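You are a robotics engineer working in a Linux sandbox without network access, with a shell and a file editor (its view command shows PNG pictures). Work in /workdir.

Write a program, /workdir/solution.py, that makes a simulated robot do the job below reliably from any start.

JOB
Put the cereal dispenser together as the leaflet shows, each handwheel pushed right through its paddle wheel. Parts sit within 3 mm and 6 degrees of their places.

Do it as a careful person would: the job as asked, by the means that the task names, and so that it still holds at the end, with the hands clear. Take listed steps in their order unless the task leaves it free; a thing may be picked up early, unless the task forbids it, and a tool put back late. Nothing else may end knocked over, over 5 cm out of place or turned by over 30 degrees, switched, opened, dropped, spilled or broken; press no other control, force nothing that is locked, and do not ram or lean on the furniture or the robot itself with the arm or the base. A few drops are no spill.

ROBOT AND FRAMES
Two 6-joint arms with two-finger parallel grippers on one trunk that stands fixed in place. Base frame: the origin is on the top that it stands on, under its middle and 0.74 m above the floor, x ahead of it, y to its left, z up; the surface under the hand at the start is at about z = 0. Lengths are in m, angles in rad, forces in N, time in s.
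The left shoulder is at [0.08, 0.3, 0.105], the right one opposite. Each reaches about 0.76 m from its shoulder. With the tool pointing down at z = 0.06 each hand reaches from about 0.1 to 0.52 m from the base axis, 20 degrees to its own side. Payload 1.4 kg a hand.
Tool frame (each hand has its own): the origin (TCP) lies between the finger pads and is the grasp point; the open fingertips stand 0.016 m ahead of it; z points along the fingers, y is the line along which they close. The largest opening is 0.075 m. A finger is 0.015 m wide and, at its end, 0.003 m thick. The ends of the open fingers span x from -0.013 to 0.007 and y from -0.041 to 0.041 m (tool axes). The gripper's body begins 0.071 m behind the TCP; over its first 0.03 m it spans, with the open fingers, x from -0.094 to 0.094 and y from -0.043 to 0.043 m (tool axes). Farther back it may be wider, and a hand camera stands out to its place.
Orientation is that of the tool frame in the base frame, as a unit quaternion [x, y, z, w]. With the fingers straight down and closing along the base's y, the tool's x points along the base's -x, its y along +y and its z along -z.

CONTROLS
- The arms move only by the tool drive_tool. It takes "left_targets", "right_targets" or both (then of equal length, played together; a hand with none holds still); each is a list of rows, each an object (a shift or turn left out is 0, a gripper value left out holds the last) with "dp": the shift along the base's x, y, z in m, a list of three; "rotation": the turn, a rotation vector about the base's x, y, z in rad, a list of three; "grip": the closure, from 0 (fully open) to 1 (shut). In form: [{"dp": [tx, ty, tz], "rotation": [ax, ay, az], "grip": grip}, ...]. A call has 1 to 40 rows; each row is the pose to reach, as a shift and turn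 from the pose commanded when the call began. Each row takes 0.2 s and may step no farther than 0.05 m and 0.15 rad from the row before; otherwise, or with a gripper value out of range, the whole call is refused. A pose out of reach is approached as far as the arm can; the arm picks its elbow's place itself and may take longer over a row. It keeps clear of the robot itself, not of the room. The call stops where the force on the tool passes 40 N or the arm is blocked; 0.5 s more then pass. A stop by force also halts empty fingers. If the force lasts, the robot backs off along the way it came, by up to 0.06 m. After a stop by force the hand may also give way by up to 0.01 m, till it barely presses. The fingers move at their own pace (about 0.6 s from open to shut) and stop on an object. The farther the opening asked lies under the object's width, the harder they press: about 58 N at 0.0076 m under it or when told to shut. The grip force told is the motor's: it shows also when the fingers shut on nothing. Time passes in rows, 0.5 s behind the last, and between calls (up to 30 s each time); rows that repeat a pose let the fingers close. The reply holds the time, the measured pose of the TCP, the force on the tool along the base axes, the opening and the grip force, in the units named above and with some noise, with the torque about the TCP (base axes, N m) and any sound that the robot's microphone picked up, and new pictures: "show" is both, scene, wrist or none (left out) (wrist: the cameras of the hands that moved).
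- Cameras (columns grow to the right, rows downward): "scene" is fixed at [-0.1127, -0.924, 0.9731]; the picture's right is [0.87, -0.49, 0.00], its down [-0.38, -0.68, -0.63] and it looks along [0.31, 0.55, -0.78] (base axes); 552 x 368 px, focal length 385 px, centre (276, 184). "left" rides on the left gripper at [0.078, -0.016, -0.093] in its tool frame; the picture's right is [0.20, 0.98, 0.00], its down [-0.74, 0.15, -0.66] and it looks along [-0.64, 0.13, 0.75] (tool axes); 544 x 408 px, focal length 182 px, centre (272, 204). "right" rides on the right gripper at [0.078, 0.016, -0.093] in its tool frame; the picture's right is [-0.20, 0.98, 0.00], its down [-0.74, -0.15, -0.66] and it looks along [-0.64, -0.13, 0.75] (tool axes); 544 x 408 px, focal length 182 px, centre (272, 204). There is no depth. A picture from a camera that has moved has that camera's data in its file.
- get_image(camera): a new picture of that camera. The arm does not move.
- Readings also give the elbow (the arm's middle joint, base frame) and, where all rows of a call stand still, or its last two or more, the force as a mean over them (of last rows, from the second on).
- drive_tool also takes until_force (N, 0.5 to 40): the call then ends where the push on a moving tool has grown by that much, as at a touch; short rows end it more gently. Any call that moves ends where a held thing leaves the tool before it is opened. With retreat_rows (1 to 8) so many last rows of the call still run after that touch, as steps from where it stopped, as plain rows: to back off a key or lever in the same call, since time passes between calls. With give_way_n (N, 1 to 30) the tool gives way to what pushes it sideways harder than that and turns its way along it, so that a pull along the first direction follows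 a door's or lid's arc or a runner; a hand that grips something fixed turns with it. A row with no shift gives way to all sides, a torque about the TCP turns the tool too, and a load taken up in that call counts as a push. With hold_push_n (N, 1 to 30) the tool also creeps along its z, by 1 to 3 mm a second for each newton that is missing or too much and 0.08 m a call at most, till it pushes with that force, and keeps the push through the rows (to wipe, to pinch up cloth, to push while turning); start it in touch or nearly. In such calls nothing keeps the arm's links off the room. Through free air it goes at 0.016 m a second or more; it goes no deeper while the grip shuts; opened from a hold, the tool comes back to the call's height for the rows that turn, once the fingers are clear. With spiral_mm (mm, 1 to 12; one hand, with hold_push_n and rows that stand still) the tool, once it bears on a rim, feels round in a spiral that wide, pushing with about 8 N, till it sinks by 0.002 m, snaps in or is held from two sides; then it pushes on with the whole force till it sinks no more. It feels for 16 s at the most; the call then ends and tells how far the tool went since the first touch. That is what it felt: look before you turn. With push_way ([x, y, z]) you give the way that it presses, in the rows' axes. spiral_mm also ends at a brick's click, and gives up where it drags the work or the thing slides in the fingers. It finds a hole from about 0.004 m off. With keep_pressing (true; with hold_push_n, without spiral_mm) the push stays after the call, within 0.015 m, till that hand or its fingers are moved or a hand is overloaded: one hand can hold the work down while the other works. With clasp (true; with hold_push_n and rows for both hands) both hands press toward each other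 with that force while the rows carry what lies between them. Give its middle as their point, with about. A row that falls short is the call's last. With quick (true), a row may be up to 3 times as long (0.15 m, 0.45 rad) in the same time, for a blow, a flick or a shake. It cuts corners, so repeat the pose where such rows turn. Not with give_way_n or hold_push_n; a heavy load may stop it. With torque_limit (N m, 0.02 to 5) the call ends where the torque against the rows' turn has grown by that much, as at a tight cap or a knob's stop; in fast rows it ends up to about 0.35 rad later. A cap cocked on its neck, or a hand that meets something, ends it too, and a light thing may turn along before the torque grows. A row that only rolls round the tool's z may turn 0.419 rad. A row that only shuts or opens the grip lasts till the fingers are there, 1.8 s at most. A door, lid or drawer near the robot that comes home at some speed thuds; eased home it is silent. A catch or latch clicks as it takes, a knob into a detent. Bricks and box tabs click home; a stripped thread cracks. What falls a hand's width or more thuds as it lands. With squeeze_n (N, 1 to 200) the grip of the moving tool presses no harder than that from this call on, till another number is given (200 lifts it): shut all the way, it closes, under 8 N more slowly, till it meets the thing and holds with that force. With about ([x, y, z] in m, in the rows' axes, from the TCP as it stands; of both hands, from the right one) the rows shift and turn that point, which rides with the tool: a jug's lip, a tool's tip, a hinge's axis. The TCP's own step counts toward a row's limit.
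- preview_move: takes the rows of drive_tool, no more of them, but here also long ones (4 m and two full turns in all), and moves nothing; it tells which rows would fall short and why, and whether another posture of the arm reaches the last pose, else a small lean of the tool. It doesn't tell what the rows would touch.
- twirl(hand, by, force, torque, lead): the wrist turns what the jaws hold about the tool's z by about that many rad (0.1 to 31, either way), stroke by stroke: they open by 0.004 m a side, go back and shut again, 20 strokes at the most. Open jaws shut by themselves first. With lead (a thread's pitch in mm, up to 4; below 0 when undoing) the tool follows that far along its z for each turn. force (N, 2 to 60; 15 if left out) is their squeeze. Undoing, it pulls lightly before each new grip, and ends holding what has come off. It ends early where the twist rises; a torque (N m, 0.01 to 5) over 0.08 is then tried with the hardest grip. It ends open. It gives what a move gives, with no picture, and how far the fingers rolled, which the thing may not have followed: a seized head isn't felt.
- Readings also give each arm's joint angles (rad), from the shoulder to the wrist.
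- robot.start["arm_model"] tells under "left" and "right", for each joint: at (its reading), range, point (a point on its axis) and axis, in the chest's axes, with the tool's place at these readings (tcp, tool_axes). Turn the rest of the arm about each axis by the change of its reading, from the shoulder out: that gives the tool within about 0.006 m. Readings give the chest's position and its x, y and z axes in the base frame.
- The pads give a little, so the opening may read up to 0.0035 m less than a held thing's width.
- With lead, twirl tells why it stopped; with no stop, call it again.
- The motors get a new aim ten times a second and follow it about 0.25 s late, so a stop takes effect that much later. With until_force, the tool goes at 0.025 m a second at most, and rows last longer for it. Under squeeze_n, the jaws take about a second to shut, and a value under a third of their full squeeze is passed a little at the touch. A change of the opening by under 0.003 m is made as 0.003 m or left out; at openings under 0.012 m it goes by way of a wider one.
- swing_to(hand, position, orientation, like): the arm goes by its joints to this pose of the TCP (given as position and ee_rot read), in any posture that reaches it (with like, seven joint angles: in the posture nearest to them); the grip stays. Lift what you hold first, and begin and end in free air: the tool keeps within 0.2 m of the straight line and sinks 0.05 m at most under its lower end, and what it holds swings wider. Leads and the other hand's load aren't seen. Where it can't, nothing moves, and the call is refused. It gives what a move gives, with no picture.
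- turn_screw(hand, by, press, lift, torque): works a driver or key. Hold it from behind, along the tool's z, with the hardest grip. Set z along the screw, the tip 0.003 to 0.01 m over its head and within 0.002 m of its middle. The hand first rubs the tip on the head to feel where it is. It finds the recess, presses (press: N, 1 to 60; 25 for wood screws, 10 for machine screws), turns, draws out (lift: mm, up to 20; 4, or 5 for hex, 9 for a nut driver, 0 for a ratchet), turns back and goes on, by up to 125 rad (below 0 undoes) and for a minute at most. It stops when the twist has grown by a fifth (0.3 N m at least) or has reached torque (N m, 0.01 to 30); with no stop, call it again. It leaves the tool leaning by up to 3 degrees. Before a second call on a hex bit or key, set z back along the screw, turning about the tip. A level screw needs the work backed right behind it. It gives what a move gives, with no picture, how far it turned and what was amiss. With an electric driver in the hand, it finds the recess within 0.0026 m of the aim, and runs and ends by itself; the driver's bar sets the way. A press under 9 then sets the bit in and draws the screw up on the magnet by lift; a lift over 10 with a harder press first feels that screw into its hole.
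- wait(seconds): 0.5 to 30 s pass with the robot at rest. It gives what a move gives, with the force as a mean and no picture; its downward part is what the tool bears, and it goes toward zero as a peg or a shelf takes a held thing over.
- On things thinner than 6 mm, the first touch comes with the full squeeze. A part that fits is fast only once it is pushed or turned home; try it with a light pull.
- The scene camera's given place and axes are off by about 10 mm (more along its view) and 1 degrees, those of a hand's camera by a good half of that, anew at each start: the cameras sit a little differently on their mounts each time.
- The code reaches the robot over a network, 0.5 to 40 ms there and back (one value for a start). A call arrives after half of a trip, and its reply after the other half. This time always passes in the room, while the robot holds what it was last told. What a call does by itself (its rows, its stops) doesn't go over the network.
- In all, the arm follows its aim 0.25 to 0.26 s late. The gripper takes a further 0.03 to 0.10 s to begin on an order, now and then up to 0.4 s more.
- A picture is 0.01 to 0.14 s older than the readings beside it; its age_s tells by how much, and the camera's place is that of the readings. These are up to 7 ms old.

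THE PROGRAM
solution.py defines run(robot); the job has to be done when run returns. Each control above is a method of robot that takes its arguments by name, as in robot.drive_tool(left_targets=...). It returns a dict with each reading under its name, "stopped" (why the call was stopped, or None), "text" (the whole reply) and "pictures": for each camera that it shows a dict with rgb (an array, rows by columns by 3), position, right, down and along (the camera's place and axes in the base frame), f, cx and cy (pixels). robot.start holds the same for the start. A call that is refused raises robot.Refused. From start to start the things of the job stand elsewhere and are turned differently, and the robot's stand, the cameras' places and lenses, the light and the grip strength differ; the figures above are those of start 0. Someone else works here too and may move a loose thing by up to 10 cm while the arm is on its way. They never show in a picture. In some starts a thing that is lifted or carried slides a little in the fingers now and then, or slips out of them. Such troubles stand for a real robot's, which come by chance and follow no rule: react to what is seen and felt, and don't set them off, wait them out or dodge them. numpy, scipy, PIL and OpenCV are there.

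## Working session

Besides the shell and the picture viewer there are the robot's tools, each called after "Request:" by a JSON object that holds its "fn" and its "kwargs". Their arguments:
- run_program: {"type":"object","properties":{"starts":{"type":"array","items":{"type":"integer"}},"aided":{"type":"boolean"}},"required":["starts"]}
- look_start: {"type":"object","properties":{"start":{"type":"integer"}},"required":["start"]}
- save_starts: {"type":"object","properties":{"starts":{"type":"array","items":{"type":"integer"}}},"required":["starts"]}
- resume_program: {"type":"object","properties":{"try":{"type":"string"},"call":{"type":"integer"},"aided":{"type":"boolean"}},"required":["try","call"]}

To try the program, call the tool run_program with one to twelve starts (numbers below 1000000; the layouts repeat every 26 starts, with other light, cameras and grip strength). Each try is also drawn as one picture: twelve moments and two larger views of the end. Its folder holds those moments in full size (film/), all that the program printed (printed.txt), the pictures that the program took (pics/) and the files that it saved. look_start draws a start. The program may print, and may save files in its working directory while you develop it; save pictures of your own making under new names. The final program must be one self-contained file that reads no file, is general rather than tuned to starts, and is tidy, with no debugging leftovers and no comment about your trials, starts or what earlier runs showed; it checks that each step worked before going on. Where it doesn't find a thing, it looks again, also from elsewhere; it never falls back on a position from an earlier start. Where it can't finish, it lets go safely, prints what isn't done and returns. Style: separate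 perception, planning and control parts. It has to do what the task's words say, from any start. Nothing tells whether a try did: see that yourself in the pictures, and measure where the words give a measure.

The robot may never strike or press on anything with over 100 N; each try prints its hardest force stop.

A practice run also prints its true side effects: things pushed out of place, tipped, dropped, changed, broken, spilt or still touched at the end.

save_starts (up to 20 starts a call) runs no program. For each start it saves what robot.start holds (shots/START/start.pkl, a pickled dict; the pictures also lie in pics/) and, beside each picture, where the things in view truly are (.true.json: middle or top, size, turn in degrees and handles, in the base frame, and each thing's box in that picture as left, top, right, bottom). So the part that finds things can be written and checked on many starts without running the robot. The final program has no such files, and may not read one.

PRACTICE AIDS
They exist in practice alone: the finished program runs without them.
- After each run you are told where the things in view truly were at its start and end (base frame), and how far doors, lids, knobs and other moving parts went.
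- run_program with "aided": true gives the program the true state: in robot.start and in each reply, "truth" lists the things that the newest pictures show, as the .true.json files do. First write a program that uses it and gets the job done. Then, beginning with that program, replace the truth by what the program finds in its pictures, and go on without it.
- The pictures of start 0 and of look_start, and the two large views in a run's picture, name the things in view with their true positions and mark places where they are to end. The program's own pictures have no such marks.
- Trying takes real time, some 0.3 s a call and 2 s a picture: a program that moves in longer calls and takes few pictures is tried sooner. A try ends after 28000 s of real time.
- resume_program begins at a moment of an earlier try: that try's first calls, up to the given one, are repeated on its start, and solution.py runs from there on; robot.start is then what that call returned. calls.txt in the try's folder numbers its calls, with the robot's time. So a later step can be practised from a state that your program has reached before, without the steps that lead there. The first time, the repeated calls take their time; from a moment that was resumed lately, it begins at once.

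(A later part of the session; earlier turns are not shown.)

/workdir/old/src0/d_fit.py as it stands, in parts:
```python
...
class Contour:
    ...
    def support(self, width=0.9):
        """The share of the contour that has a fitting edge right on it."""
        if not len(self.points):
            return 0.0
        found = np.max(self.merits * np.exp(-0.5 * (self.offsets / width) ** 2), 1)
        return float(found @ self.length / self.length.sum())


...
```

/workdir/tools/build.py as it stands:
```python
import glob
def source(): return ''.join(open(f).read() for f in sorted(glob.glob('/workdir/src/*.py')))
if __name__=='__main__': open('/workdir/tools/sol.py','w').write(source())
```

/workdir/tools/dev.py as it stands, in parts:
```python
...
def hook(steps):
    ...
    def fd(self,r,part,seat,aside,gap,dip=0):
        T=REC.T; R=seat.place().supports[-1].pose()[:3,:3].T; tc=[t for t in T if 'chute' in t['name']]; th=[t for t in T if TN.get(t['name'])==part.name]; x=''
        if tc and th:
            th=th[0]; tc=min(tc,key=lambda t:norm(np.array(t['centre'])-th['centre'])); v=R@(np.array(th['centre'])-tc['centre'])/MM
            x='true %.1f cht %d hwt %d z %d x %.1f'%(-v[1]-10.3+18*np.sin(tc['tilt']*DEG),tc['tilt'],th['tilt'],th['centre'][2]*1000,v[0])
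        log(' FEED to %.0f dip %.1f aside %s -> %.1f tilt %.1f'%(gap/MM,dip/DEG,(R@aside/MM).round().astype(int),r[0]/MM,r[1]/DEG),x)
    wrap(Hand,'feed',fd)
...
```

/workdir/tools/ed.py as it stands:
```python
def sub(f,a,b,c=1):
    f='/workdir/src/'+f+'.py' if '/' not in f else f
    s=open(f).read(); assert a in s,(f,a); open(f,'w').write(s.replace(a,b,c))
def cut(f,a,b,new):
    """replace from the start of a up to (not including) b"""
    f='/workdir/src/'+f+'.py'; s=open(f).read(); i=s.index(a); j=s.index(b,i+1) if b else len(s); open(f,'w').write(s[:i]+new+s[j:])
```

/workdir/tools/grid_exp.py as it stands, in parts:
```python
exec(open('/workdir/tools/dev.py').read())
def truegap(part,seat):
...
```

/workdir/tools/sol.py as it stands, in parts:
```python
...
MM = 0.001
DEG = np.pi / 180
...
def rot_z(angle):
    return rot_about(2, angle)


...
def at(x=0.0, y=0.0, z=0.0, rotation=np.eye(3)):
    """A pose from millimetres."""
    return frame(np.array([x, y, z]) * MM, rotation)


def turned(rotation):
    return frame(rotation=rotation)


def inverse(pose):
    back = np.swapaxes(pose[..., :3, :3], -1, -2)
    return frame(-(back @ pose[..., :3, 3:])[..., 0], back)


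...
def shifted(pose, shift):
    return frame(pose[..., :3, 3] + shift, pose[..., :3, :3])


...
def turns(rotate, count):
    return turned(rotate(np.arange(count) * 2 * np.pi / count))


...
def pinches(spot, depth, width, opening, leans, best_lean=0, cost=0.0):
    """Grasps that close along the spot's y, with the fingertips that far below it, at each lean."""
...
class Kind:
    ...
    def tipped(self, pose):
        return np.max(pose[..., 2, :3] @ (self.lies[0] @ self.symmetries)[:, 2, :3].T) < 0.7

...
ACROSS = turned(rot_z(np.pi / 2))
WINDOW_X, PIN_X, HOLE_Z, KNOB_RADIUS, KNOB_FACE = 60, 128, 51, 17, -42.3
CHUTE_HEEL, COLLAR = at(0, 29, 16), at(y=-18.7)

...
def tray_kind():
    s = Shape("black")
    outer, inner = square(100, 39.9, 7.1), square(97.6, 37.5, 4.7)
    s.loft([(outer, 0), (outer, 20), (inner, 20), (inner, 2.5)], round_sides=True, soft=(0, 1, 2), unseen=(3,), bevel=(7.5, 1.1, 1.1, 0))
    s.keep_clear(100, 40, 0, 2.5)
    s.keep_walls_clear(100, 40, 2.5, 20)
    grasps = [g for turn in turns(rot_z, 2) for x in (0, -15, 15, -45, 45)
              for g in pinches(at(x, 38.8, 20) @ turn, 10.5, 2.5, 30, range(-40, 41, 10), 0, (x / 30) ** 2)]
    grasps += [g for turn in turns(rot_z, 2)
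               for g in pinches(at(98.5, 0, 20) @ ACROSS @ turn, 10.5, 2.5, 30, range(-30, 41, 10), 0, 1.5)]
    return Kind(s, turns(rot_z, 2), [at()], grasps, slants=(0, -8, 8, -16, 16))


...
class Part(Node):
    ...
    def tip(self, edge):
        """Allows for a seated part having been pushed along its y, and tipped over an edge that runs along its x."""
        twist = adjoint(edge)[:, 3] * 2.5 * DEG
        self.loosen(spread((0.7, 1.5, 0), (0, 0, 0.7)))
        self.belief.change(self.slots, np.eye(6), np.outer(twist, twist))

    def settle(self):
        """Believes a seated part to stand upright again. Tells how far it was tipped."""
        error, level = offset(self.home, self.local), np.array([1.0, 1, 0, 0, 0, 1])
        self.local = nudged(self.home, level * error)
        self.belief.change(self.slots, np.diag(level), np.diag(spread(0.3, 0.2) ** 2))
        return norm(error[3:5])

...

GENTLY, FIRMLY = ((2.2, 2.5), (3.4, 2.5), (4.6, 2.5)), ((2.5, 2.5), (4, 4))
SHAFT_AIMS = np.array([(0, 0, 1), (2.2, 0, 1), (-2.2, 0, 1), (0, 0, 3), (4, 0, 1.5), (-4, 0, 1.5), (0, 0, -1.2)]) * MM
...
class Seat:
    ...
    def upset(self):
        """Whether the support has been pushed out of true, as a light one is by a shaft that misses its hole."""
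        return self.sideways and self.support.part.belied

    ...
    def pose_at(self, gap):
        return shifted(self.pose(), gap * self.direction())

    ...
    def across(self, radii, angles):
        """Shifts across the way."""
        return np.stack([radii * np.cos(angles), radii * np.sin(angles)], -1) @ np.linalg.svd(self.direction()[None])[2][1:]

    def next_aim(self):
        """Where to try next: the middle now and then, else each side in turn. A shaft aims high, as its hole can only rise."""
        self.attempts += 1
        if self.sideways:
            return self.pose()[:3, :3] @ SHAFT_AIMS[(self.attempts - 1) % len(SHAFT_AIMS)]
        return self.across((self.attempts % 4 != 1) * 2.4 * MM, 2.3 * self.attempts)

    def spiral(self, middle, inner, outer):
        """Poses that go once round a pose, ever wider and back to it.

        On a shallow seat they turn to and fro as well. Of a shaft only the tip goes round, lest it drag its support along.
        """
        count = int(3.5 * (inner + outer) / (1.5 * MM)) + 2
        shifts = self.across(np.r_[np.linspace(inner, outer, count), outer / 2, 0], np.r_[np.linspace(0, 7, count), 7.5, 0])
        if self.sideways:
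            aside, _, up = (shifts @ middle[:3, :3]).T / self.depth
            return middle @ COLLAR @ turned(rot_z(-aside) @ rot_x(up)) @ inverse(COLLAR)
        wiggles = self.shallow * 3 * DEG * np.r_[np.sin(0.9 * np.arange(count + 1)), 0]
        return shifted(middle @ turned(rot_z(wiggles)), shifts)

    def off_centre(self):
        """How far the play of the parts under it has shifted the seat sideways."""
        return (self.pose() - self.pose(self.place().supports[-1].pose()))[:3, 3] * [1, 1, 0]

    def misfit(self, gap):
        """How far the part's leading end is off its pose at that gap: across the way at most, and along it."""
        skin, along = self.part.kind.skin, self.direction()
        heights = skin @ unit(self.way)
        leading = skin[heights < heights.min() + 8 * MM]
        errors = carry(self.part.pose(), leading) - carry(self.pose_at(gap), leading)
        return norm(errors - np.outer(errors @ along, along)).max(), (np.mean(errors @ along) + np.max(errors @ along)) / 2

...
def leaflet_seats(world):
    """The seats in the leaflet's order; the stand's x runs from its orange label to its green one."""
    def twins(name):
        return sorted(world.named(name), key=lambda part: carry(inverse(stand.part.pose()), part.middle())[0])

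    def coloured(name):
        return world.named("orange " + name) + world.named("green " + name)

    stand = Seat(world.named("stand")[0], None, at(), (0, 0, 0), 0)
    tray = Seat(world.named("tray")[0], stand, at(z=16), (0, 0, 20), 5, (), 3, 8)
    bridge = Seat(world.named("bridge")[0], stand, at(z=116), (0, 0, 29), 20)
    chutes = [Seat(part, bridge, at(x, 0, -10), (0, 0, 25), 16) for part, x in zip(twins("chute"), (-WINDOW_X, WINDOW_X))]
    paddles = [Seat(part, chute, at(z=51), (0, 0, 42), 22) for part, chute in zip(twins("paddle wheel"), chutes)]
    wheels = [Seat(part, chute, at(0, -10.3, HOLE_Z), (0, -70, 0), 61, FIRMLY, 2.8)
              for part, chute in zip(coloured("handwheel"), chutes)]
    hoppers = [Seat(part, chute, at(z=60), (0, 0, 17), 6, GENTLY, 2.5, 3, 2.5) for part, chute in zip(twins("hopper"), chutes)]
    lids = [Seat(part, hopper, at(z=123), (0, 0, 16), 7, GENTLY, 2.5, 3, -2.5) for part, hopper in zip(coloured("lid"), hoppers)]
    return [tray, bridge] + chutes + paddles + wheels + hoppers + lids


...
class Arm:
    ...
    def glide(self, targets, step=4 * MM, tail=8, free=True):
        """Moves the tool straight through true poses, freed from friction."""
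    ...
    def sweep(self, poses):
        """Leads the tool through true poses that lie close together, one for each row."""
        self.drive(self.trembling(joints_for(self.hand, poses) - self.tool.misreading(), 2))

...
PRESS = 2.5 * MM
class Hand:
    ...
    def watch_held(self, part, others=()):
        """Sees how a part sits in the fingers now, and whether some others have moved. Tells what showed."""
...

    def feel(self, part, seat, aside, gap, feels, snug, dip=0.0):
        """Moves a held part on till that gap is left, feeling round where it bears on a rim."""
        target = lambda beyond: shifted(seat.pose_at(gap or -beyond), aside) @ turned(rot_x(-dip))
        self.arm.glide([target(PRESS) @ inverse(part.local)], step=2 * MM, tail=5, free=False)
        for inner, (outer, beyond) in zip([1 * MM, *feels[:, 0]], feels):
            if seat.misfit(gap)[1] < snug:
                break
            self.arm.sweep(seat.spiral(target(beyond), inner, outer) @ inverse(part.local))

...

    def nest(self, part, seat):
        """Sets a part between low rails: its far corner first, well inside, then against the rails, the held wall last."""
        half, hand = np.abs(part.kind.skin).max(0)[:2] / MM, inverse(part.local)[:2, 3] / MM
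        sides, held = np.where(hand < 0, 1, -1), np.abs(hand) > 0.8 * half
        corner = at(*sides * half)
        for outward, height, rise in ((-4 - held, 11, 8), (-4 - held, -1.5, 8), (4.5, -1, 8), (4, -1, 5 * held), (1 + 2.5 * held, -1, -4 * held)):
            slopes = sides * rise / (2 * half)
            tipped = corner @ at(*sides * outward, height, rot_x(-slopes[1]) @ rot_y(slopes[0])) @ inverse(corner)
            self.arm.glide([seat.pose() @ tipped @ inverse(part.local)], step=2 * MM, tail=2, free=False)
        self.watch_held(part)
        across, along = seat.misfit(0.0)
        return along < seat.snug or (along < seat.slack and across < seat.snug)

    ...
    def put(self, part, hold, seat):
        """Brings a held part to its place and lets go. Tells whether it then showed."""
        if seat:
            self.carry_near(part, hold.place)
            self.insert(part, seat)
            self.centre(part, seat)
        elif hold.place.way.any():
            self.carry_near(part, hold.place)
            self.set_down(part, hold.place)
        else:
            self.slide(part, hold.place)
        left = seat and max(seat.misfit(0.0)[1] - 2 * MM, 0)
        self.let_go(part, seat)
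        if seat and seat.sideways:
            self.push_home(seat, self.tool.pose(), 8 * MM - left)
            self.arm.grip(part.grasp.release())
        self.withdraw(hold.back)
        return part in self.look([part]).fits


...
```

```bash
cd /workdir; export OMP_NUM_THREADS=1 OPENBLAS_NUM_THREADS=1; awk '$1>=335 && $1<=346' runs/075*/log.txt | grep "glide\|look" | cut -c1-100
python3 - <<'EOF'
exec(open('/workdir/tools/ed.py').read())
cut('k_plan','''    def spiral(''','''    def off_centre(''','''    def spiral(self, middle, inner, outer):
        """Poses that go once round a pose, ever wider and back to it; on a shallow seat they turn to and fro as well."""
        count = int(3.5 * (inner + outer) / (1.5 * MM)) + 2
        shifts = self.across(np.r_[np.linspace(inner, outer, count), outer / 2, 0], np.r_[np.linspace(0, 7, count), 7.5, 0])
        wiggles = self.shallow * 3 * DEG * np.r_[np.sin(0.9 * np.arange(count + 1)), 0]
        return shifted(middle @ turned(rot_z(wiggles)), shifts)

''')
sub('d_parts','CHUTE_HEEL, COLLAR = at(0, 29, 16), at(y=-18.7)','CHUTE_HEEL = at(0, 29, 16)')
sub('k_plan','((2.5, 2.5), (4, 4))','((2, 4), (3.5, 5))')
sub('d_parts','''    grasps = [g for turn in turns(rot_z, 2)
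              for g in pinches(at(0, -34, 5) @ ACROSS @ turn, 11, 34.4, 56, range(-30, 51, 10), 0)]
''','''    # The fingers widen to one side; unless they lean well away, that side meets the chute before the shaft is home.
    grasps = [g for turn, leans, cost in ((1, (30, 40, 50), 0), (1, (20,), 0.6), (1, range(-30, 11, 10), 3), (-1, range(-30, 21, 10), 0),
                                          (-1, (30, 40, 50), 3))
              for g in pinches(at(0, -34, 5, rot_z(turn * 90 * DEG)), 11, 34.4, 56, leans, 0, cost)]
''')
cut('n_handle','''    def feel(self''','''    def nest(''','''    def feel(self, part, seat, aside, gap, feels, snug):
        """Moves a held part on till that gap is left, feeling round where it bears on a rim."""
        target = lambda beyond: shifted(seat.pose_at(gap or -beyond), aside * (gap > 0))
        self.arm.glide([target(PRESS) @ inverse(part.local)], step=2 * MM, tail=5, free=False)
        for inner, (outer, beyond) in zip([1 * MM, *feels[:, 0]], feels):
            if seat.misfit(gap)[1] < snug:
                break
            self.arm.sweep(seat.spiral(target(beyond), inner, outer) @ inverse(part.local))

    def press(self, part, seat, aside, gap, feels, snug, enough):
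        """Feels a held part in till that gap is left. Tells if it got there."""
        self.feel(part, seat, aside, gap, feels, snug)
        self.watch_held(part)
        return seat.misfit(gap)[1] < enough

    def feed(self, part, seat, aside, gap):
        """Feels a shaft into its chute till that gap is left. Tells the gap that is left, and how far the chute has tipped."""
        self.feel(part, seat, aside, gap, seat.feels, seat.snug)
        seat.support.part.tip(CHUTE_HEEL)
        self.watch_held(part)
        return seat.misfit(0.0)[1], seat.support.part.settle()

    def thread(self, part, seat):
        """Feeds a shaft in a little at a time, as a miss would push the chute over, and then most of the way home."""
        aside, gap = seat.next_aim(), seat.depth
        while gap > seat.depth - 8 * MM:
            before, (gap, tilt) = gap, self.feed(part, seat, aside, gap - 7 * MM)
            if gap > before - 1.6 * MM or tilt > 4 * DEG or seat.upset():
                return False
        return self.feed(part, seat, aside, 0.0)[0] < seat.slack and not seat.upset()

''')
sub('k_plan','61, FIRMLY, 2.8)','61, FIRMLY, 2.8, 10)')
sub('n_handle','max(seat.misfit(0.0)[1] - 2 * MM, 0)','max(seat.misfit(0.0)[1] - 5 * MM, 0)')
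sub('/workdir/tools/dev.py',"' FEED to %.0f dip %.1f aside %s -> %.1f tilt %.1f'%(gap/MM,dip/DEG,","' FEED to %.0f aside %s -> %.1f tilt %.1f'%(gap/MM,")
EOF
python3 tools/build.py; cat tools/plansim.py | head -60
```

```text
337   791   glide err [-0.5 -0.4  3.2] [-0.6  0.1  0. ] F [0.8, 0.2, -0.3]
339   797   glide err [-9.1  0.4 -0.1] [ 0.5  1.3 -1.2] F [-2.3, 0.9, 0.0]
340   799   glide err [ 2.  -1.6 -2.6] [0.3 0.3 0.1] F [2.4, -2.1, -0.4]
342   805   glide err [ 1.8 -0.   0.7] [-0.2 -0.3  0.3] F [-1.1, 0.4, -1.9]
343   805  look left  orha 0.67/44
346   818  look right  !pawh 0.13/106 orha 0.76/70
exec(open('/workdir/tools/dbg.py').read())
def world_from_truth(n):
    S=pickle.load(open(f'/workdir/shots/{n}/start.pkl','rb')); W=World(S); T={}
    for f in glob.glob(f'/workdir/shots/{n}/pics/*.true.json'):
        for t in json.load(open(f))['things']: T[(t['name'],tuple(t['centre']))]=t
    for t in T.values():
        ps=[p for p in W.parts if p.name==TN.get(t['name']) and not p.known]
        if not ps: continue
        p=ps[0]; R=rot_z(t['yaw']*DEG); p.lay(frame((*t['centre'][:2],0),R)@p.kind.lies[0],1,1)
        if 'handwheel' in p.name: W.rests.append((p.pose()@at(0,28,-7),(16,7,10)))
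    return W
def sim(n,shift=None):
    W=world_from_truth(n); W.drop_spares()
    if len(W.known())<13: print(n,'incomplete',[p.name for p in W.parts if not p.known]); return
    P=Planner(W); st=P.stand.pose()
    for h in SIDES: W.tools[h].q=PARKED[h].copy()
    if shift is not None: P.stand.local=frame((*shift[:2],0),rot_z(shift[2]*DEG)); st=P.stand.pose()
    out='%d (%.2f,%.2f,%.0f):'%(n,st[0,3],st[1,3],np.degrees(np.arctan2(st[1,0],st[0,0]))); T0=time.time()
    for it in range(26):
        if not P.open_seats(): break
        t0=time.time(); mv=P.next_move()
        if mv is None: out+=' STUCK at '+P.open_seats()[0].part.name; break
        nm=''.join(w[0] for w in mv.part.name.split()) if ' ' in mv.part.name else mv.part.name[:2]
        out+=' %s%s%s%.0f'%(nm,'' if mv.seat else '>(%d,%d)'%tuple(mv.put.place.pose[:2,3]*100),mv.take.hand[0].upper(),mv.cost)+('[%.0fs]'%(time.time()-t0) if time.time()-t0>8 else '')
        if mv.seat: mv.part.put(mv.seat.support.part,mv.seat.local,spread(1,1))
        else: mv.part.lay(mv.put.place.pose,1,1)
        mv.part.times_moved+=1

    else: out+=' LOOP'
    print(out,'%.0fs'%(time.time()-T0),flush=True)
if __name__=='__main__':
    for n in sys.argv[1:]: sim(int(n))
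```

```bash
cd /workdir; ls; ls src tools shots | head -120; wc -l src/*; ls runs | tail -30
```

```text
old
pics
runs
shots
solution.py
src
start0
tools
view
shots:
0
1
10
11
12
13
14
15
16
17
18
19
2
20
21
22
23
24
25
3
5
6
7
8
9

src:
a_math.py
b_shape.py
c_arm.py
d_parts.py
e_fit.py
f_world.py
g_sight.py
j_room.py
k_plan.py
m_control.py
n_handle.py
p_job.py

tools:
__pycache__
ba.py
bed.py
bias.py
build.py
cap_exp.py
cp.py
crop.py
dbg.py
dev.py
devs.py
devsol.py
dim.json
dims.py
drop_exp.py
dropsol.py
ed.py
endb.py
fing.py
grid_exp.py
hb2.py
hb3.py
hbias.py
hist.py
hstat.py
hw.py
hw2.py
hw3.py
hw4.py
hw5.py
hwa.py
hwb.py
hwc.py
hwd.py
hwe.py
hwf.py
hwg.py
hwp.py
hwt.py
ins.py
kin0.py
lay.py
lg
lib0.py
meas.py
models.py
mont.py
mv.py
mvs.py
nest_exp.py
plansim.py
raw.py
refine.py
refine2.py
rel.py
relook.py
replay.py
rs
sitemap.py
sm
sol.py
stepwise
stg.py
t1.py
t2.py
t271.py
tip2.py
tipsim.py
tr.py
trs.py
vfs.py
views.py
zoom.py
   128 src/a_math.py
    99 src/b_shape.py
   103 src/c_arm.py
   224 src/d_parts.py
   293 src/e_fit.py
   254 src/f_world.py
   299 src/g_sight.py
   182 src/j_room.py
   532 src/k_plan.py
   162 src/m_control.py
   307 src/n_handle.py
   229 src/p_job.py
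  2812 total
070_start343
070_start344
070_start345
070_start346
070_start347
070_start348
071_start349
071_start350
071_start351
071_start352
071_start353
071_start354
071_start355
071_start356
071_start358
071_start359
072_start350
073_start361
073_start362
073_start363
073_start365
073_start366
073_start367
073_start369
073_start370
074_start362
075_start344
076_start344
077_start344
078_start344
```

```bash
cd /workdir; cat src/k_plan.py
```

```text
# ======================================================================================
# Planning: how to hold a part
# ======================================================================================

LEAST_GAP, LEAST_ROOM, LIFT = 5 * MM, 0.06, 0.025 * UP


class Place:
    """A pose for a part, with the way along which it comes out and the parts that it sits on or in."""

    def __init__(self, pose, way=LIFT, supports=()):
        self.pose, self.way, self.supports = pose, way, tuple(supports)


class Hold:
    """A way for a hand to hold a part at a place. The empty hand comes and goes by the shift back."""

    def __init__(self, hand, grasp, place, tool, back, cost):
        self.hand, self.grasp, self.place, self.tool, self.back, self.cost = hand, grasp, place, tool, back, cost


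def reaches(world, hand, kind, place, grasps, taking):
    """The tool poses of each grasp's variants at a place (or a stack of them), and how awkward each is."""
    slants = kind.slants_at(place.pose) if taking and not place.supports else np.zeros(1)
    tips = at(z=14) @ turned(rot_x(slants)) @ at(z=-14)
    variants = kind.symmetries[:, None] @ np.array([g.pose for g in grasps])[:, None, None] @ tips
    tools = place.pose[..., None, None, None, :, :] @ variants
    q, lifted = (joints_for(hand, pose) for pose in (tools, shifted(tools, place.way)))
    spare = np.minimum(world.tools[hand].spare(q), world.tools[hand].spare(lifted))
    costs = (np.array([g.cost for g in grasps])[:, None, None] + np.abs(slants) / (8 * DEG)
             + 2 * ramp(spare, 0.25, LEAST_ROOM) ** 2 + 0.6 * (q[..., 4] - np.pi / 2) ** 2 + 0.05 * q[..., 5] ** 2)
    for failed, gravity in world.setbacks:
        unlike = (apart(tools, failed.tool) / 0.03) ** 2 + (angle_between(tools, failed.tool) / (20 * DEG)) ** 2
        costs += (failed.hand == hand) * gravity * np.exp(-unlike)
    costs[(spare < LEAST_ROOM * min(grasps[0].margins, world.caution)) | (tools[..., 2, 2] > -0.2)] = np.inf
    return tools.reshape(tools.shape[:-4] + (-1, 4, 4)), costs.reshape(costs.shape[:-2] + (-1,))


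def holds(world, hand, part, place, room, grasps, taking):
    """The best hold for each of the grasps that the hand can use at a place. The room has the part there."""
    found = {}
    if not grasps:
        return found
    tools, costs = reaches(world, hand, part.kind, place, grasps, taking)
    openings = np.array([g.opening if taking else g.release() for g in grasps])
    top = carry(place.pose, part.kind.skin)[:, 2].max()
    for opening in set(openings):
        which, variant = np.nonzero(np.isfinite(costs) & (openings == opening)[:, None])
        if not len(which):
            continue
        tool, body = tools[which, variant], Body(world.tools[hand], room, opening)
        rise = np.maximum(top - carry(tool, [[0, 0, 0.016]])[:, :, 2], 0) + 0.012
        backs = [rise * UP, rise * tool[:, :3, 2] / np.minimum(tool[:, 2:3, 2], -0.5)]
        if part.kind.tipped(place.pose):
            backs.append(0 * rise + 0.04 * place.pose[:3, 2] + 0.015 * UP)
        for back in backs:
            q = joints_for(hand, np.stack([shifted(tool, shift) for shift in (0, back / 2, back, place.way / 2, place.way)]))
            gap = body.clearance(q.reshape(-1, 6), (part,) + place.supports).reshape(5, -1).min(0)
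            spare = body.spare(q[2])
            total = costs[which, variant] + 3 * ramp(gap, 0.012, LEAST_GAP) ** 2 + ramp(spare, 0.15, 0.03)
            for k in np.flatnonzero((gap > LEAST_GAP * min(grasps[0].margins, world.caution)) & (spare > 0.03)):
                grasp = grasps[which[k]]
                if grasp not in found or total[k] < found[grasp].cost:
                    found[grasp] = Hold(hand, grasp, place, tool[k], back[k], total[k])
    return found


# ======================================================================================
# Planning: the leaflet's steps, and what to move next
# ======================================================================================

GENTLY, FIRMLY = ((2.2, 2.5), (3.4, 2.5), (4.6, 2.5)), ((2, 4), (3.5, 5))
SHAFT_AIMS = np.array([(0, 0, 1), (2.2, 0, 1), (-2.2, 0, 1), (0, 0, 3), (4, 0, 1.5), (-4, 0, 1.5), (0, 0, -1.2)]) * MM
PUSH_OPENING, RUN_UP, STAND_OFF = 9 * MM, 14 * MM, 36 * MM


class Seat:
    """Where a part belongs on its support. It comes in against the way, engaging over the last depth of it.

    Till it is snug, the hand feels round in spirals, each with a radius and an aim beyond the seat; a part that has
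    none is set between rails. The hand lets go if no more than the slack is left. A leaning tool aims ahead by the
    lead, as it sags under a load and gives way when it presses. All is in millimetres. As a part may perch on the
    rim of a shallow seat, it takes two views to tell that it sits right there.
    """

    def __init__(self, part, support, local, way, depth, feels=GENTLY, snug=3.0, slack=4.0, lead=0.0):
        self.part, self.support, self.local = part, support, local
        self.way, self.depth, self.feels = (np.array(size) * MM for size in (way, depth, feels))
        self.snug, self.slack, self.lead = snug * MM, slack * MM, lead * MM
        self.shallow, self.sideways, self.railed = depth < 10, way[1] != 0, not feels
        self.views, self.attempts, self.sound = 1 + (self.shallow and not self.railed), 0, False
        self.play = spread((1, 1, 0.4), (0.4, 15 if "wheel" in part.name else 0.4, 0.07 / part.kind.radius))

    def taken(self):
        return self.support is None or self.part.parent is self.support.part

    def upset(self):
        """Whether the support has been pushed out of true, as a light one is by a shaft that misses its hole."""
        return self.sideways and self.support.part.belied

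    def pose(self, site=None):
        """The pose as the parts under it stand now, or with the stand at another site."""
        if self.support is None:
            return self.part.pose() if site is None else site
        real = site is None and self.support.taken()
        return (self.support.part.pose() if real else self.support.pose(site)) @ self.local

    def direction(self):
        return self.pose()[:3, :3] @ unit(self.way)

    def pose_at(self, gap):
        return shifted(self.pose(), gap * self.direction())

    def stages(self):
        """Gaps to reach in turn, past the rim and home, each with its feels and the shortfalls that are snug and enough."""
        beyond, snug, enough = np.array((4, 1.2, 3) if self.shallow else (7, 2.8, 3.5)) * MM
        return (self.depth - beyond, self.feels, snug, enough), (0.0, self.feels, self.snug, self.slack)

    def across(self, radii, angles):
        """Shifts across the way."""
        return np.stack([radii * np.cos(angles), radii * np.sin(angles)], -1) @ np.linalg.svd(self.direction()[None])[2][1:]

    def next_aim(self):
        """Where to try next: the middle now and then, else each side in turn. A shaft aims high, as its hole can only rise."""
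        self.attempts += 1
        if self.sideways:
            return self.pose()[:3, :3] @ SHAFT_AIMS[(self.attempts - 1) % len(SHAFT_AIMS)]
        return self.across((self.attempts % 4 != 1) * 2.4 * MM, 2.3 * self.attempts)

    def spiral(self, middle, inner, outer):
        """Poses that go once round a pose, ever wider and back to it; on a shallow seat they turn to and fro as well."""
        count = int(3.5 * (inner + outer) / (1.5 * MM)) + 2
        shifts = self.across(np.r_[np.linspace(inner, outer, count), outer / 2, 0], np.r_[np.linspace(0, 7, count), 7.5, 0])
        wiggles = self.shallow * 3 * DEG * np.r_[np.sin(0.9 * np.arange(count + 1)), 0]
        return shifted(middle @ turned(rot_z(wiggles)), shifts)

    def off_centre(self):
        """How far the play of the parts under it has shifted the seat sideways."""
        return (self.pose() - self.pose(self.place().supports[-1].pose()))[:3, 3] * [1, 1, 0]

    def misfit(self, gap):
        """How far the part's leading end is off its pose at that gap: across the way at most, and along it."""
        skin, along = self.part.kind.skin, self.direction()
        heights = skin @ unit(self.way)
        leading = skin[heights < heights.min() + 8 * MM]
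        errors = carry(self.part.pose(), leading) - carry(self.pose_at(gap), leading)
        return norm(errors - np.outer(errors @ along, along)).max(), (np.mean(errors @ along) + np.max(errors @ along)) / 2

    def fault(self):
        """How far the part sits off its seat, as a share of what can be told from a fit; a wheel may have any spin."""
        error = offset(self.local, self.part.local)
        error[4] *= "wheel" not in self.part.name
        error[:2] *= 0.6 if self.shallow else 1
        perched = self.misfit(0.0)[1] / (0.5 * self.depth) if self.shallow else 0.0
        return max(norm(error[:3]) / (3 * MM), norm(error[3:]) / (6 * DEG), perched)

    def place(self, site=None):
        pose, supports, seat = self.pose(site), [], self.support
        while seat:
            supports, seat = supports + [seat.part], seat.support
        return Place(pose, pose[:3, :3] @ self.way, supports)


def touching(hand, seat, tools):
    """Shifts tool poses along a handwheel's axis till the nearly shut fingers just touch its knob."""
    balls, face = gripper_balls(hand, PUSH_OPENING)[:FINGER_COUNT], KNOB_FACE * MM
    x, y, z = np.moveaxis(carry(inverse(seat.pose()) @ tools, balls[:, :3]), -1, 0)
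    deepest = np.max(y + balls[:, 3], -1, where=np.hypot(x, z) < KNOB_RADIUS * MM + balls[:, 3] / 2, initial=face)
    return shifted(tools, (deepest - face)[..., None] * seat.direction())


def leaflet_seats(world):
    """The seats in the leaflet's order; the stand's x runs from its orange label to its green one."""
    def twins(name):
        return sorted(world.named(name), key=lambda part: carry(inverse(stand.part.pose()), part.middle())[0])

    def coloured(name):
        return world.named("orange " + name) + world.named("green " + name)

    stand = Seat(world.named("stand")[0], None, at(), (0, 0, 0), 0)
    tray = Seat(world.named("tray")[0], stand, at(z=16), (0, 0, 20), 5, (), 3, 8)
    bridge = Seat(world.named("bridge")[0], stand, at(z=116), (0, 0, 29), 20)
    chutes = [Seat(part, bridge, at(x, 0, -10), (0, 0, 25), 16) for part, x in zip(twins("chute"), (-WINDOW_X, WINDOW_X))]
    paddles = [Seat(part, chute, at(z=51), (0, 0, 42), 22) for part, chute in zip(twins("paddle wheel"), chutes)]
    wheels = [Seat(part, chute, at(0, -10.3, HOLE_Z), (0, -70, 0), 61, FIRMLY, 2.8, 10)
              for part, chute in zip(coloured("handwheel"), chutes)]
    hoppers = [Seat(part, chute, at(z=60), (0, 0, 17), 6, GENTLY, 2.5, 3, 2.5) for part, chute in zip(twins("hopper"), chutes)]
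    lids = [Seat(part, hopper, at(z=123), (0, 0, 16), 7, GENTLY, 2.5, 3, -2.5) for part, hopper in zip(coloured("lid"), hoppers)]
    return [tray, bridge] + chutes + paddles + wheels + hoppers + lids


class Move:
    """Taking a part and putting it on its seat or, with none, on the table, where the onward hold takes it again."""

    def __init__(self, part, take, put, seat=None, onward=None):
        self.part, self.take, self.put, self.seat, self.onward = part, take, put, seat, onward
        self.cost = take.cost + put.cost


PARKED = {"left": posture("left", 65 * DEG, np.array(0.25), np.array(0.23), 25 * DEG),
          "right": posture("right", -95 * DEG, np.array(0.3), np.array(0.23), 25 * DEG)}
SITES = frame(np.mgrid[0.28:0.345:0.015, -0.34:-0.11:0.02, 0:1].reshape(3, -1, 1).transpose(1, 2, 0),
              rot_z(np.array([-98, -90, -82]) * DEG)).reshape(-1, 4, 4)
LOOKOUTS = np.array([  # distance from the shoulder's axis, height, pitch
    (140, 180, 15), (200, 200, 20), (280, 190, 10), (360, 190, 10), (250, 300, 40), (350, 300, 35), (280, 380, 60)]) * [MM, MM, DEG]
TABLE_SPOTS = np.mgrid[0.1:0.45:0.02, -0.8:0.38:0.02, 0:1].reshape(3, -1, 1).transpose(1, 2, 0)
UNREACHABLE, MOST_MOVES, SPACING = 12.0, 4, 0.016


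def other(hand):
    return "left" if hand == "right" else "right"


def present_body(world, hand, opening=0.0):
    """An arm, with what it holds, in the room as it is now."""
    tool, idle = world.tools[hand], world.tools[other(hand)]
    room = Room(world.layout(), world.rests + arm_boxes(idle.hand, idle.joints()))
    load = [carry(part.local, part.kind.skin) for part in world.known() if part.parent is tool]
    return Body(tool, room, max(opening, tool.opening), *load)


class Planner:
    def __init__(self, world):
        self.world, self.seats = world, leaflet_seats(world)
        self.stand = self.seats[0].support.part
        self.site = self.reviewed = None

    def open_seats(self):
        return [seat for seat in self.seats if not seat.taken()]

    def room(self, layout, hand):
        return Room(layout, self.world.rests + arm_boxes(other(hand), PARKED[other(hand)]))

    def holds(self, part, place, layout, taking, grasps=None):
        """For each hand, the best hold for each grasp."""
        return {hand: holds(self.world, hand, part, place, self.room({**layout, part: place.pose}, hand),
                            list(part.kind.grasps_at(place.pose) if grasps is None else grasps[hand]), taking) for hand in SIDES}

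    def source(self, part, layout):
        """Where a part is. One that hangs in its seat has to come out by the seat's way, and the stand is not lifted."""
        if part is self.stand:
            return Place(layout[part], 0 * UP)
        for seat in self.seats:
            place = seat.place()
            if seat.part.kind is part.kind and seat.support.taken() and apart(place.pose, layout[part]) < seat.depth + 0.02:
                return Place(layout[part], place.way, place.supports)
        return Place(layout[part])

    def present_hold(self, part):
        """How a part is held now, in the form in which holds are planned."""
        grasp = Grasp(inverse(part.local), part.grasp.width, part.grasp.opening, margins=0.4)
        hold = Hold(part.parent.hand, grasp, Place(part.pose()), part.parent.pose(), 0 * UP, 0.0)
        return {hold.hand: {grasp: hold}, other(hold.hand): {}}

    def as_held(self, move):
        """The hold at the end of a move, now that the part is in the fingers, or None if it is not possible."""
        place = move.seat.place() if move.seat else move.put.place
        puts = self.holds(move.part, place, self.world.layout(), False, self.present_hold(move.part))
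        return next(iter(puts[move.put.hand].values()), None)

    def pushes(self, seat):
        """The hands and tool poses with which a seated handwheel can be pushed, the best first."""
        layout, outward, ranked = self.world.layout(), seat.direction(), []
        tools = seat.pose() @ at(0, KNOB_FACE + 5) @ turned(Rotation.random(3000, np.random.default_rng(0)).as_matrix()) @ at(z=-10)
        tools = tools[(tools[:, :3, 2] @ outward < 0) & (tools[:, 2, 2] < -0.1)]
        for hand, tool in self.world.tools.items():
            body = Body(tool, self.room({p: pose for p, pose in layout.items() if p is not seat.part}, hand), PUSH_OPENING)
< truncated lines 270-299 >
... False, takes)
            return [Move(part, takes[hand][grasp], put, seat) for hand in SIDES for grasp, put in puts[hand].items()]
        puts = self.holds(part, goal, layout, False)
        takes = self.holds(part, self.source(part, layout), layout, True, puts)
        moves = [Move(part, take, puts[hand][grasp], seat) for hand in SIDES for grasp, take in takes[hand].items()]
        return sorted(moves, key=lambda move: move.cost)

    def layout_before(self, seat, layout, site=None):
        """How things will stand when it is this seat's turn."""
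        earlier = self.seats[:self.seats.index(seat)]
        moved = {} if site is None else {self.stand: site}
        return {**layout, **moved, **{s.part: s.pose(site) for s in earlier if site is not None or not s.taken()}}

    def spots(self, part, layout, keep_free):
        """Poses in which the part can lie on the table, and a cost for how near they are to other things.

        Parts that are left out of the layout could be cleared away, at a cost.
        """
        kind = part.kind
        lies = kind.lies[:1] + [kind.nearest_lie(part.pose())] * int(kind.tipped(part.pose()))
        step = (10 if kind.radius > 0.1 else 22.5) * DEG
        poses = np.concatenate([frame(TABLE_SPOTS, rot_z(kind.headings(lie, step))).reshape(-1, 4, 4) @ lie for lie in lies])
        fixed = [box for hand in SIDES for box in arm_boxes(hand, PARKED[hand])]
        room = Room({p: pose for p, pose in layout.items() if p is not part}, self.world.rests + fixed + keep_free)
        gaps = room.floor_gaps(carry(poses, kind.skin)).min(1)
        poses, costs = poses[gaps > SPACING], 2.5 * ramp(gaps[gaps > SPACING], 0.06, SPACING) ** 2
        for p, pose in self.world.layout().items():
            if p not in layout and p is not part:
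                costs += 2 * (Room({p: pose}, []).floor_gaps(carry(poses, kind.skin)).min(1) < SPACING + 0.01)
        return poses, costs

    def keep_free(self, part):
        """The table around the stand, where no part is to be set down; tall ones keep farther off."""
        margin = 45 if part.kind.middle[2] > 0.05 else 5
        here, site = self.stand.pose(), self.seats[0].support.pose(self.site)
        return [(here @ at(z=10), (145, 67, 10)), (site @ at(0, -margin, 10), (140 + margin, 62 + 2 * margin, 10))]

    def rough_costs(self, part, poses, partners, taking):
        """The least cost at each pose, by reach alone, of a hold together with its partner at the other end."""
        best = np.full(len(poses), np.inf)
        for hand, paired in partners.items():
            grasps = sorted(paired, key=lambda grasp: paired[grasp].cost)[:10]
            near = np.flatnonzero(norm((poses[:, :3, 3] - arm_root(hand))[:, :2]) < 0.62)
            for rows in np.array_split(near, len(near) // 200 + 1) if grasps and len(near) else []:
                costs = reaches(self.world, hand, part.kind, Place(poses[rows]), grasps, taking)[1].min(-1)
                best[rows] = np.minimum(best[rows], (costs + [paired[g].cost for g in grasps]).min(-1))
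        return best

    def set_aside(self, seat, layout, keep_free=()):
        """Moves that lay a part on the table where it can be taken to its seat from, the best first."""
        part = seat.part
        if part.times_moved >= MOST_MOVES and not part.held():
            return []
        source = Place(part.pose()) if part.held() else self.source(part, layout)
        takes = self.present_hold(part) if part.held() else self.holds(part, source, layout, True)
        later = self.layout_before(seat, layout, self.site)
        finals = self.holds(part, seat.place(self.site), later, False)
        poses, costs = self.spots(part, layout, self.keep_free(part) + list(keep_free))
        costs += 2 * apart(poses, source.pose) + 2 * apart(poses, seat.pose(self.site))
        costs[(apart(poses, source.pose) < 0.03) & (angle_between(poses, source.pose) < 15 * DEG) & (not part.held())] = np.inf
        totals = costs + self.rough_costs(part, poses, takes, False)
        totals[np.isfinite(totals)] += self.rough_costs(part, poses[np.isfinite(totals)], finals, True)
        moves = []
        for _ in range(120):
            k = np.argmin(totals) if len(totals) else None
            if k is None or totals[k] > min([move.cost + 0.3 for move in moves], default=1e9):
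                break
            totals[(apart(poses, poses[k]) < 0.03) & (angle_between(poses, poses[k]) < 12 * DEG)] += 0.5
            totals[k], spot = np.inf, Place(poses[k])
            again = self.holds(part, spot, later, True, finals)
            onward = min((Move(part, hold, finals[hand][grasp]) for hand in SIDES for grasp, hold in again[hand].items()),
                         key=lambda move: move.cost, default=None)
            for hand, puts in self.holds(part, spot, layout, False, takes).items() if onward else []:
                for grasp, put in puts.items():
                    moves.append(Move(part, takes[hand][grasp], put, onward=onward.take))
                    moves[-1].cost += onward.cost + costs[k]
        return sorted(moves, key=lambda move: move.cost)

    def lay_down(self, part):
        """Moves that only get a held part safely onto the table."""
        layout, takes = self.world.layout(), self.present_hold(part)
        poses, costs = self.spots(part, layout, [])
        costs += 3 * apart(poses, part.pose()) + self.rough_costs(part, poses, takes, False)
        for pose in poses[np.argsort(costs)[:40]]:
            for hand, puts in self.holds(part, Place(pose), layout, False, takes).items():
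                yield from (Move(part, takes[hand][grasp], put) for grasp, put in puts.items())

    def site_cost(self, site, takers, bound=np.inf):
        """How awkward the rest of the job is with the stand at this site; a part may have to change hands first."""
        total = 0.0
        for seat in self.open_seats()[::-1]:
            if total < bound:
                found = self.holds(seat.part, seat.place(site), self.layout_before(seat, {}, site), False)
                total += min([hold.cost + 6 * max(hold.cost - 1.2, 0) + 2.5 * (hand not in takers[seat])
                              for hand in SIDES for hold in found[hand].values()] + [UNREACHABLE])
        return total

    def in_the_way(self, site, layout):
        """The seats whose parts lie where the stand would pass on its way to the site."""
        sweep = Room({}, [(blend(self.stand.pose(), site, share) @ at(z=10), (140, 62, 10)) for share in (0.3, 0.65, 1.0)])
        return [seat for seat in self.open_seats() if seat.part in layout
                and sweep.gaps(carry(layout[seat.part], seat.part.kind.skin) * [1, 1, 0]).min() < 0.012]

    def choose_site(self, layout):
        """Where the stand should be for the hands to work on it with ease, or None if it may as well stay."""
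        here = self.stand.pose()
        takers = {seat: [hand for hand, found in self.holds(seat.part, Place(seat.part.pose()), {}, True).items() if found]
                  for seat in self.open_seats()}
        least, best = self.site_cost(here, takers) - 2.5, None
        sites = SITES[Room({}, self.world.rests).floor_gaps(carry(SITES, self.stand.kind.skin)).min(1) > 0.012]
        efforts = [20 * apart(site, here) + 6 * angle_between(site, here) + 2 * len(self.in_the_way(site, layout)) for site in sites]
        for k in np.argsort(efforts)[:60]:
            cost = efforts[k] + self.site_cost(sites[k], takers, least - efforts[k] - 1)
            if cost < least - 1:
                least, best = cost + 0.7, sites[k]
        return best

    def shift_stand(self, layout):
        """Moves that bring the stand to a handy site, or clear its way there."""
        here = self.stand.pose()
        is_at = lambda pose: pose is not None and apart(here, pose) < 0.015 and angle_between(here, pose) < 5 * DEG
        if self.stand.times_moved >= MOST_MOVES:
            self.site = None
        elif not is_at(self.reviewed):
            self.reviewed, self.site = here, self.choose_site(layout)
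        if self.site is not None and not is_at(self.site):
            blockers, slide = self.in_the_way(self.site, layout), Place(self.site, 0 * UP)
            for seat in blockers:
                yield from self.set_aside(seat, layout)[:3]
            if blockers:
                yield from self.make_way(self.set_aside(blockers[0], self.bare(blockers[0].part)))
            else:
                yield from self.direct(self.stand, slide, layout)[:4]
                yield from self.make_way(self.direct(self.stand, slide, self.bare(self.stand)))
        self.site = None

    def bare(self, part):
        """The layout without the loose parts but this one."""
        loose = [seat.part for seat in self.open_seats() if seat.part is not part]
        return {p: pose for p, pose in self.world.layout().items() if p not in loose}

    def hinders(self, other, move):
        """Whether a loose part keeps a move from being made."""
        layout = {**self.bare(move.part), other: other.pose()}
        gap = Room({other: other.pose()}, []).floor_gaps(carry(move.put.place.pose, move.part.kind.skin)).min()
        return (move.onward and gap < SPACING + 0.002) or not all(
            holds(self.world, hold.hand, move.part, hold.place, self.room({**layout, move.part: hold.place.pose}, hold.hand),
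                  [hold.grasp], hold is not move.put) for hold in (move.take, move.put, move.onward) if hold)

    def make_way(self, wanted):
        """Moves that clear away what hinders one of the wanted moves, the one that is least hindered first."""
        layout = self.world.layout()
        hindered = [([seat for seat in self.open_seats() if seat.part in layout and seat.part is not move.part
                      and self.hinders(seat.part, move)], move) for move in wanted[:10]]
        for seats, move in sorted(hindered, key=lambda entry: len(entry[0]) + 9 * (not entry[0]))[:3]:
            half = np.abs(move.part.kind.skin).max(0) / MM + 60
            for seat in seats:
                yield from self.set_aside(seat, layout, [(hold.place.pose, half) for hold in (move.take, move.put)])[:2]

    def will_be_blocked(self, seat, layout):
        """Whether the growing dispenser would keep the hands from a part that is needed later."""
        later = self.layout_before(seat, layout)
        if self.direct(seat.part, seat.place(), later):
            return False
        takes = self.holds(seat.part, self.source(seat.part, layout), later, True)
        return min([hold.cost for hand in SIDES for hold in takes[hand].values()], default=UNREACHABLE) > 3.5

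    def moves(self):
        """What could be moved next, the best first."""
        layout, seats = self.world.layout(), self.open_seats()
        first = seats[0]
        for seat in seats:
            if seat.part.held():
                if seat is first and self.stand.known and not seat.upset():
                    yield from (move for move in self.direct(seat.part, seat.place(), layout, seat) if move.put.cost < 5)
                yield from self.set_aside(seat, layout)[:8]
                yield from self.lay_down(seat.part)
                return
        if not (first.part.known and self.stand.known):
            return
        yield from self.shift_stand(layout)
        for seat in seats[1:]:
            if seat.part.known and self.will_be_blocked(seat, layout):
                yield from self.set_aside(seat, layout)[:3]
        direct = self.direct(first.part, first.place(), layout, first)
        yield from (move for move in direct if move.cost < 6)
        yield from sorted(self.set_aside(first, layout) + direct, key=lambda move: move.cost + 2 * (move.seat is None))[:8]
        bare = self.bare(first.part)
        yield from self.make_way(self.direct(first.part, first.place(), bare, first))
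        yield from self.make_way(self.set_aside(first, bare))

    def has_routes(self, move):
        part, tool, layout = move.part, self.world.tools[move.put.hand], self.world.layout()
        joints = lambda hold, shift: joints_for(tool.hand, shifted(hold.tool, shift))
        goal = joints(move.put, move.put.place.way)
        if part.held():
            return Route(present_body(self.world, tool.hand), tool.joints(), goal).find() is not None
        empty = Body(tool, self.room(layout, tool.hand), move.take.grasp.opening)
        laden = Body(tool, self.room({p: pose for p, pose in layout.items() if p is not part}, tool.hand), move.take.grasp.width,
                     carry(inverse(move.take.tool) @ move.take.place.pose, part.kind.skin))
        return ((part is self.stand or Route(laden, joints(move.take, move.take.place.way), goal).find(rounds=1) is not None)
                and Route(empty, PARKED[tool.hand], joints(move.take, move.take.back)).find(rounds=1) is not None)

    def next_move(self):
        """The best move that the arms find their way for; with none at the usual margins, narrower ones are tried."""
        for self.world.caution in (1.0, 0.45):
            for move in filter(self.has_routes, islice(self.moves(), 40)):
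                return move
        return None


def showing(world, hand, poses, points):
    """How well, from 0 to 1, each of some points shows to a hand's camera past the open fingers, from each tool pose."""
    mount, balls = world.cameras[hand].local, gripper_balls(hand, WIDEST)[:FINGER_COUNT + 11]
    seen, centres = carry(inverse(poses @ mount), points), carry(inverse(mount), balls[:, :3])
    hidden = np.any(unit(seen) @ unit(centres).T > np.cos((balls[:, 3] + 6 * MM) / norm(centres)), -1)
    return ramp(unit(seen)[..., 2], 0.6, 0.85) * np.minimum(0.25 / norm(seen), 1) * ~hidden


def lookouts(world, points, weights, visited):
    """Hands and tool poses from which to look at weighted points, the best first; what has been looked at counts less."""
    ranked = []
    for hand, pose in visited:
        weights = weights * (1 - 0.8 * showing(world, hand, pose, points))
    for hand, tool in world.tools.items():
        body = Body(tool, Room(world.layout(), arm_boxes(other(hand), PARKED[other(hand)])), WIDEST)
        q = np.concatenate([posture(hand, azimuth * DEG, *LOOKOUTS.T) for azimuth in range(-110, 111, 15)])
        q = np.concatenate([q + [0, 0, 0, 0, lean, roll] for lean, roll in ((0, 0), (0, -1.2), (0, 1.2), (-0.5, 0), (0.5, 0))])
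        poses = tool_pose(hand, q[(tool.spare(q) > 0.1) & (body.clearance(q) > 0.03)])
        merits = showing(world, hand, poses, points) ** 2 @ weights
        for earlier_hand, earlier in visited:
            merits *= ramp(apart(poses @ world.cameras[hand].local, earlier @ world.cameras[earlier_hand].local), -0.02, 0.2)
        ranked += [(merit, hand, pose) for merit, pose in zip(merits, poses)]
    return sorted(ranked, key=lambda entry: -entry[0])
```

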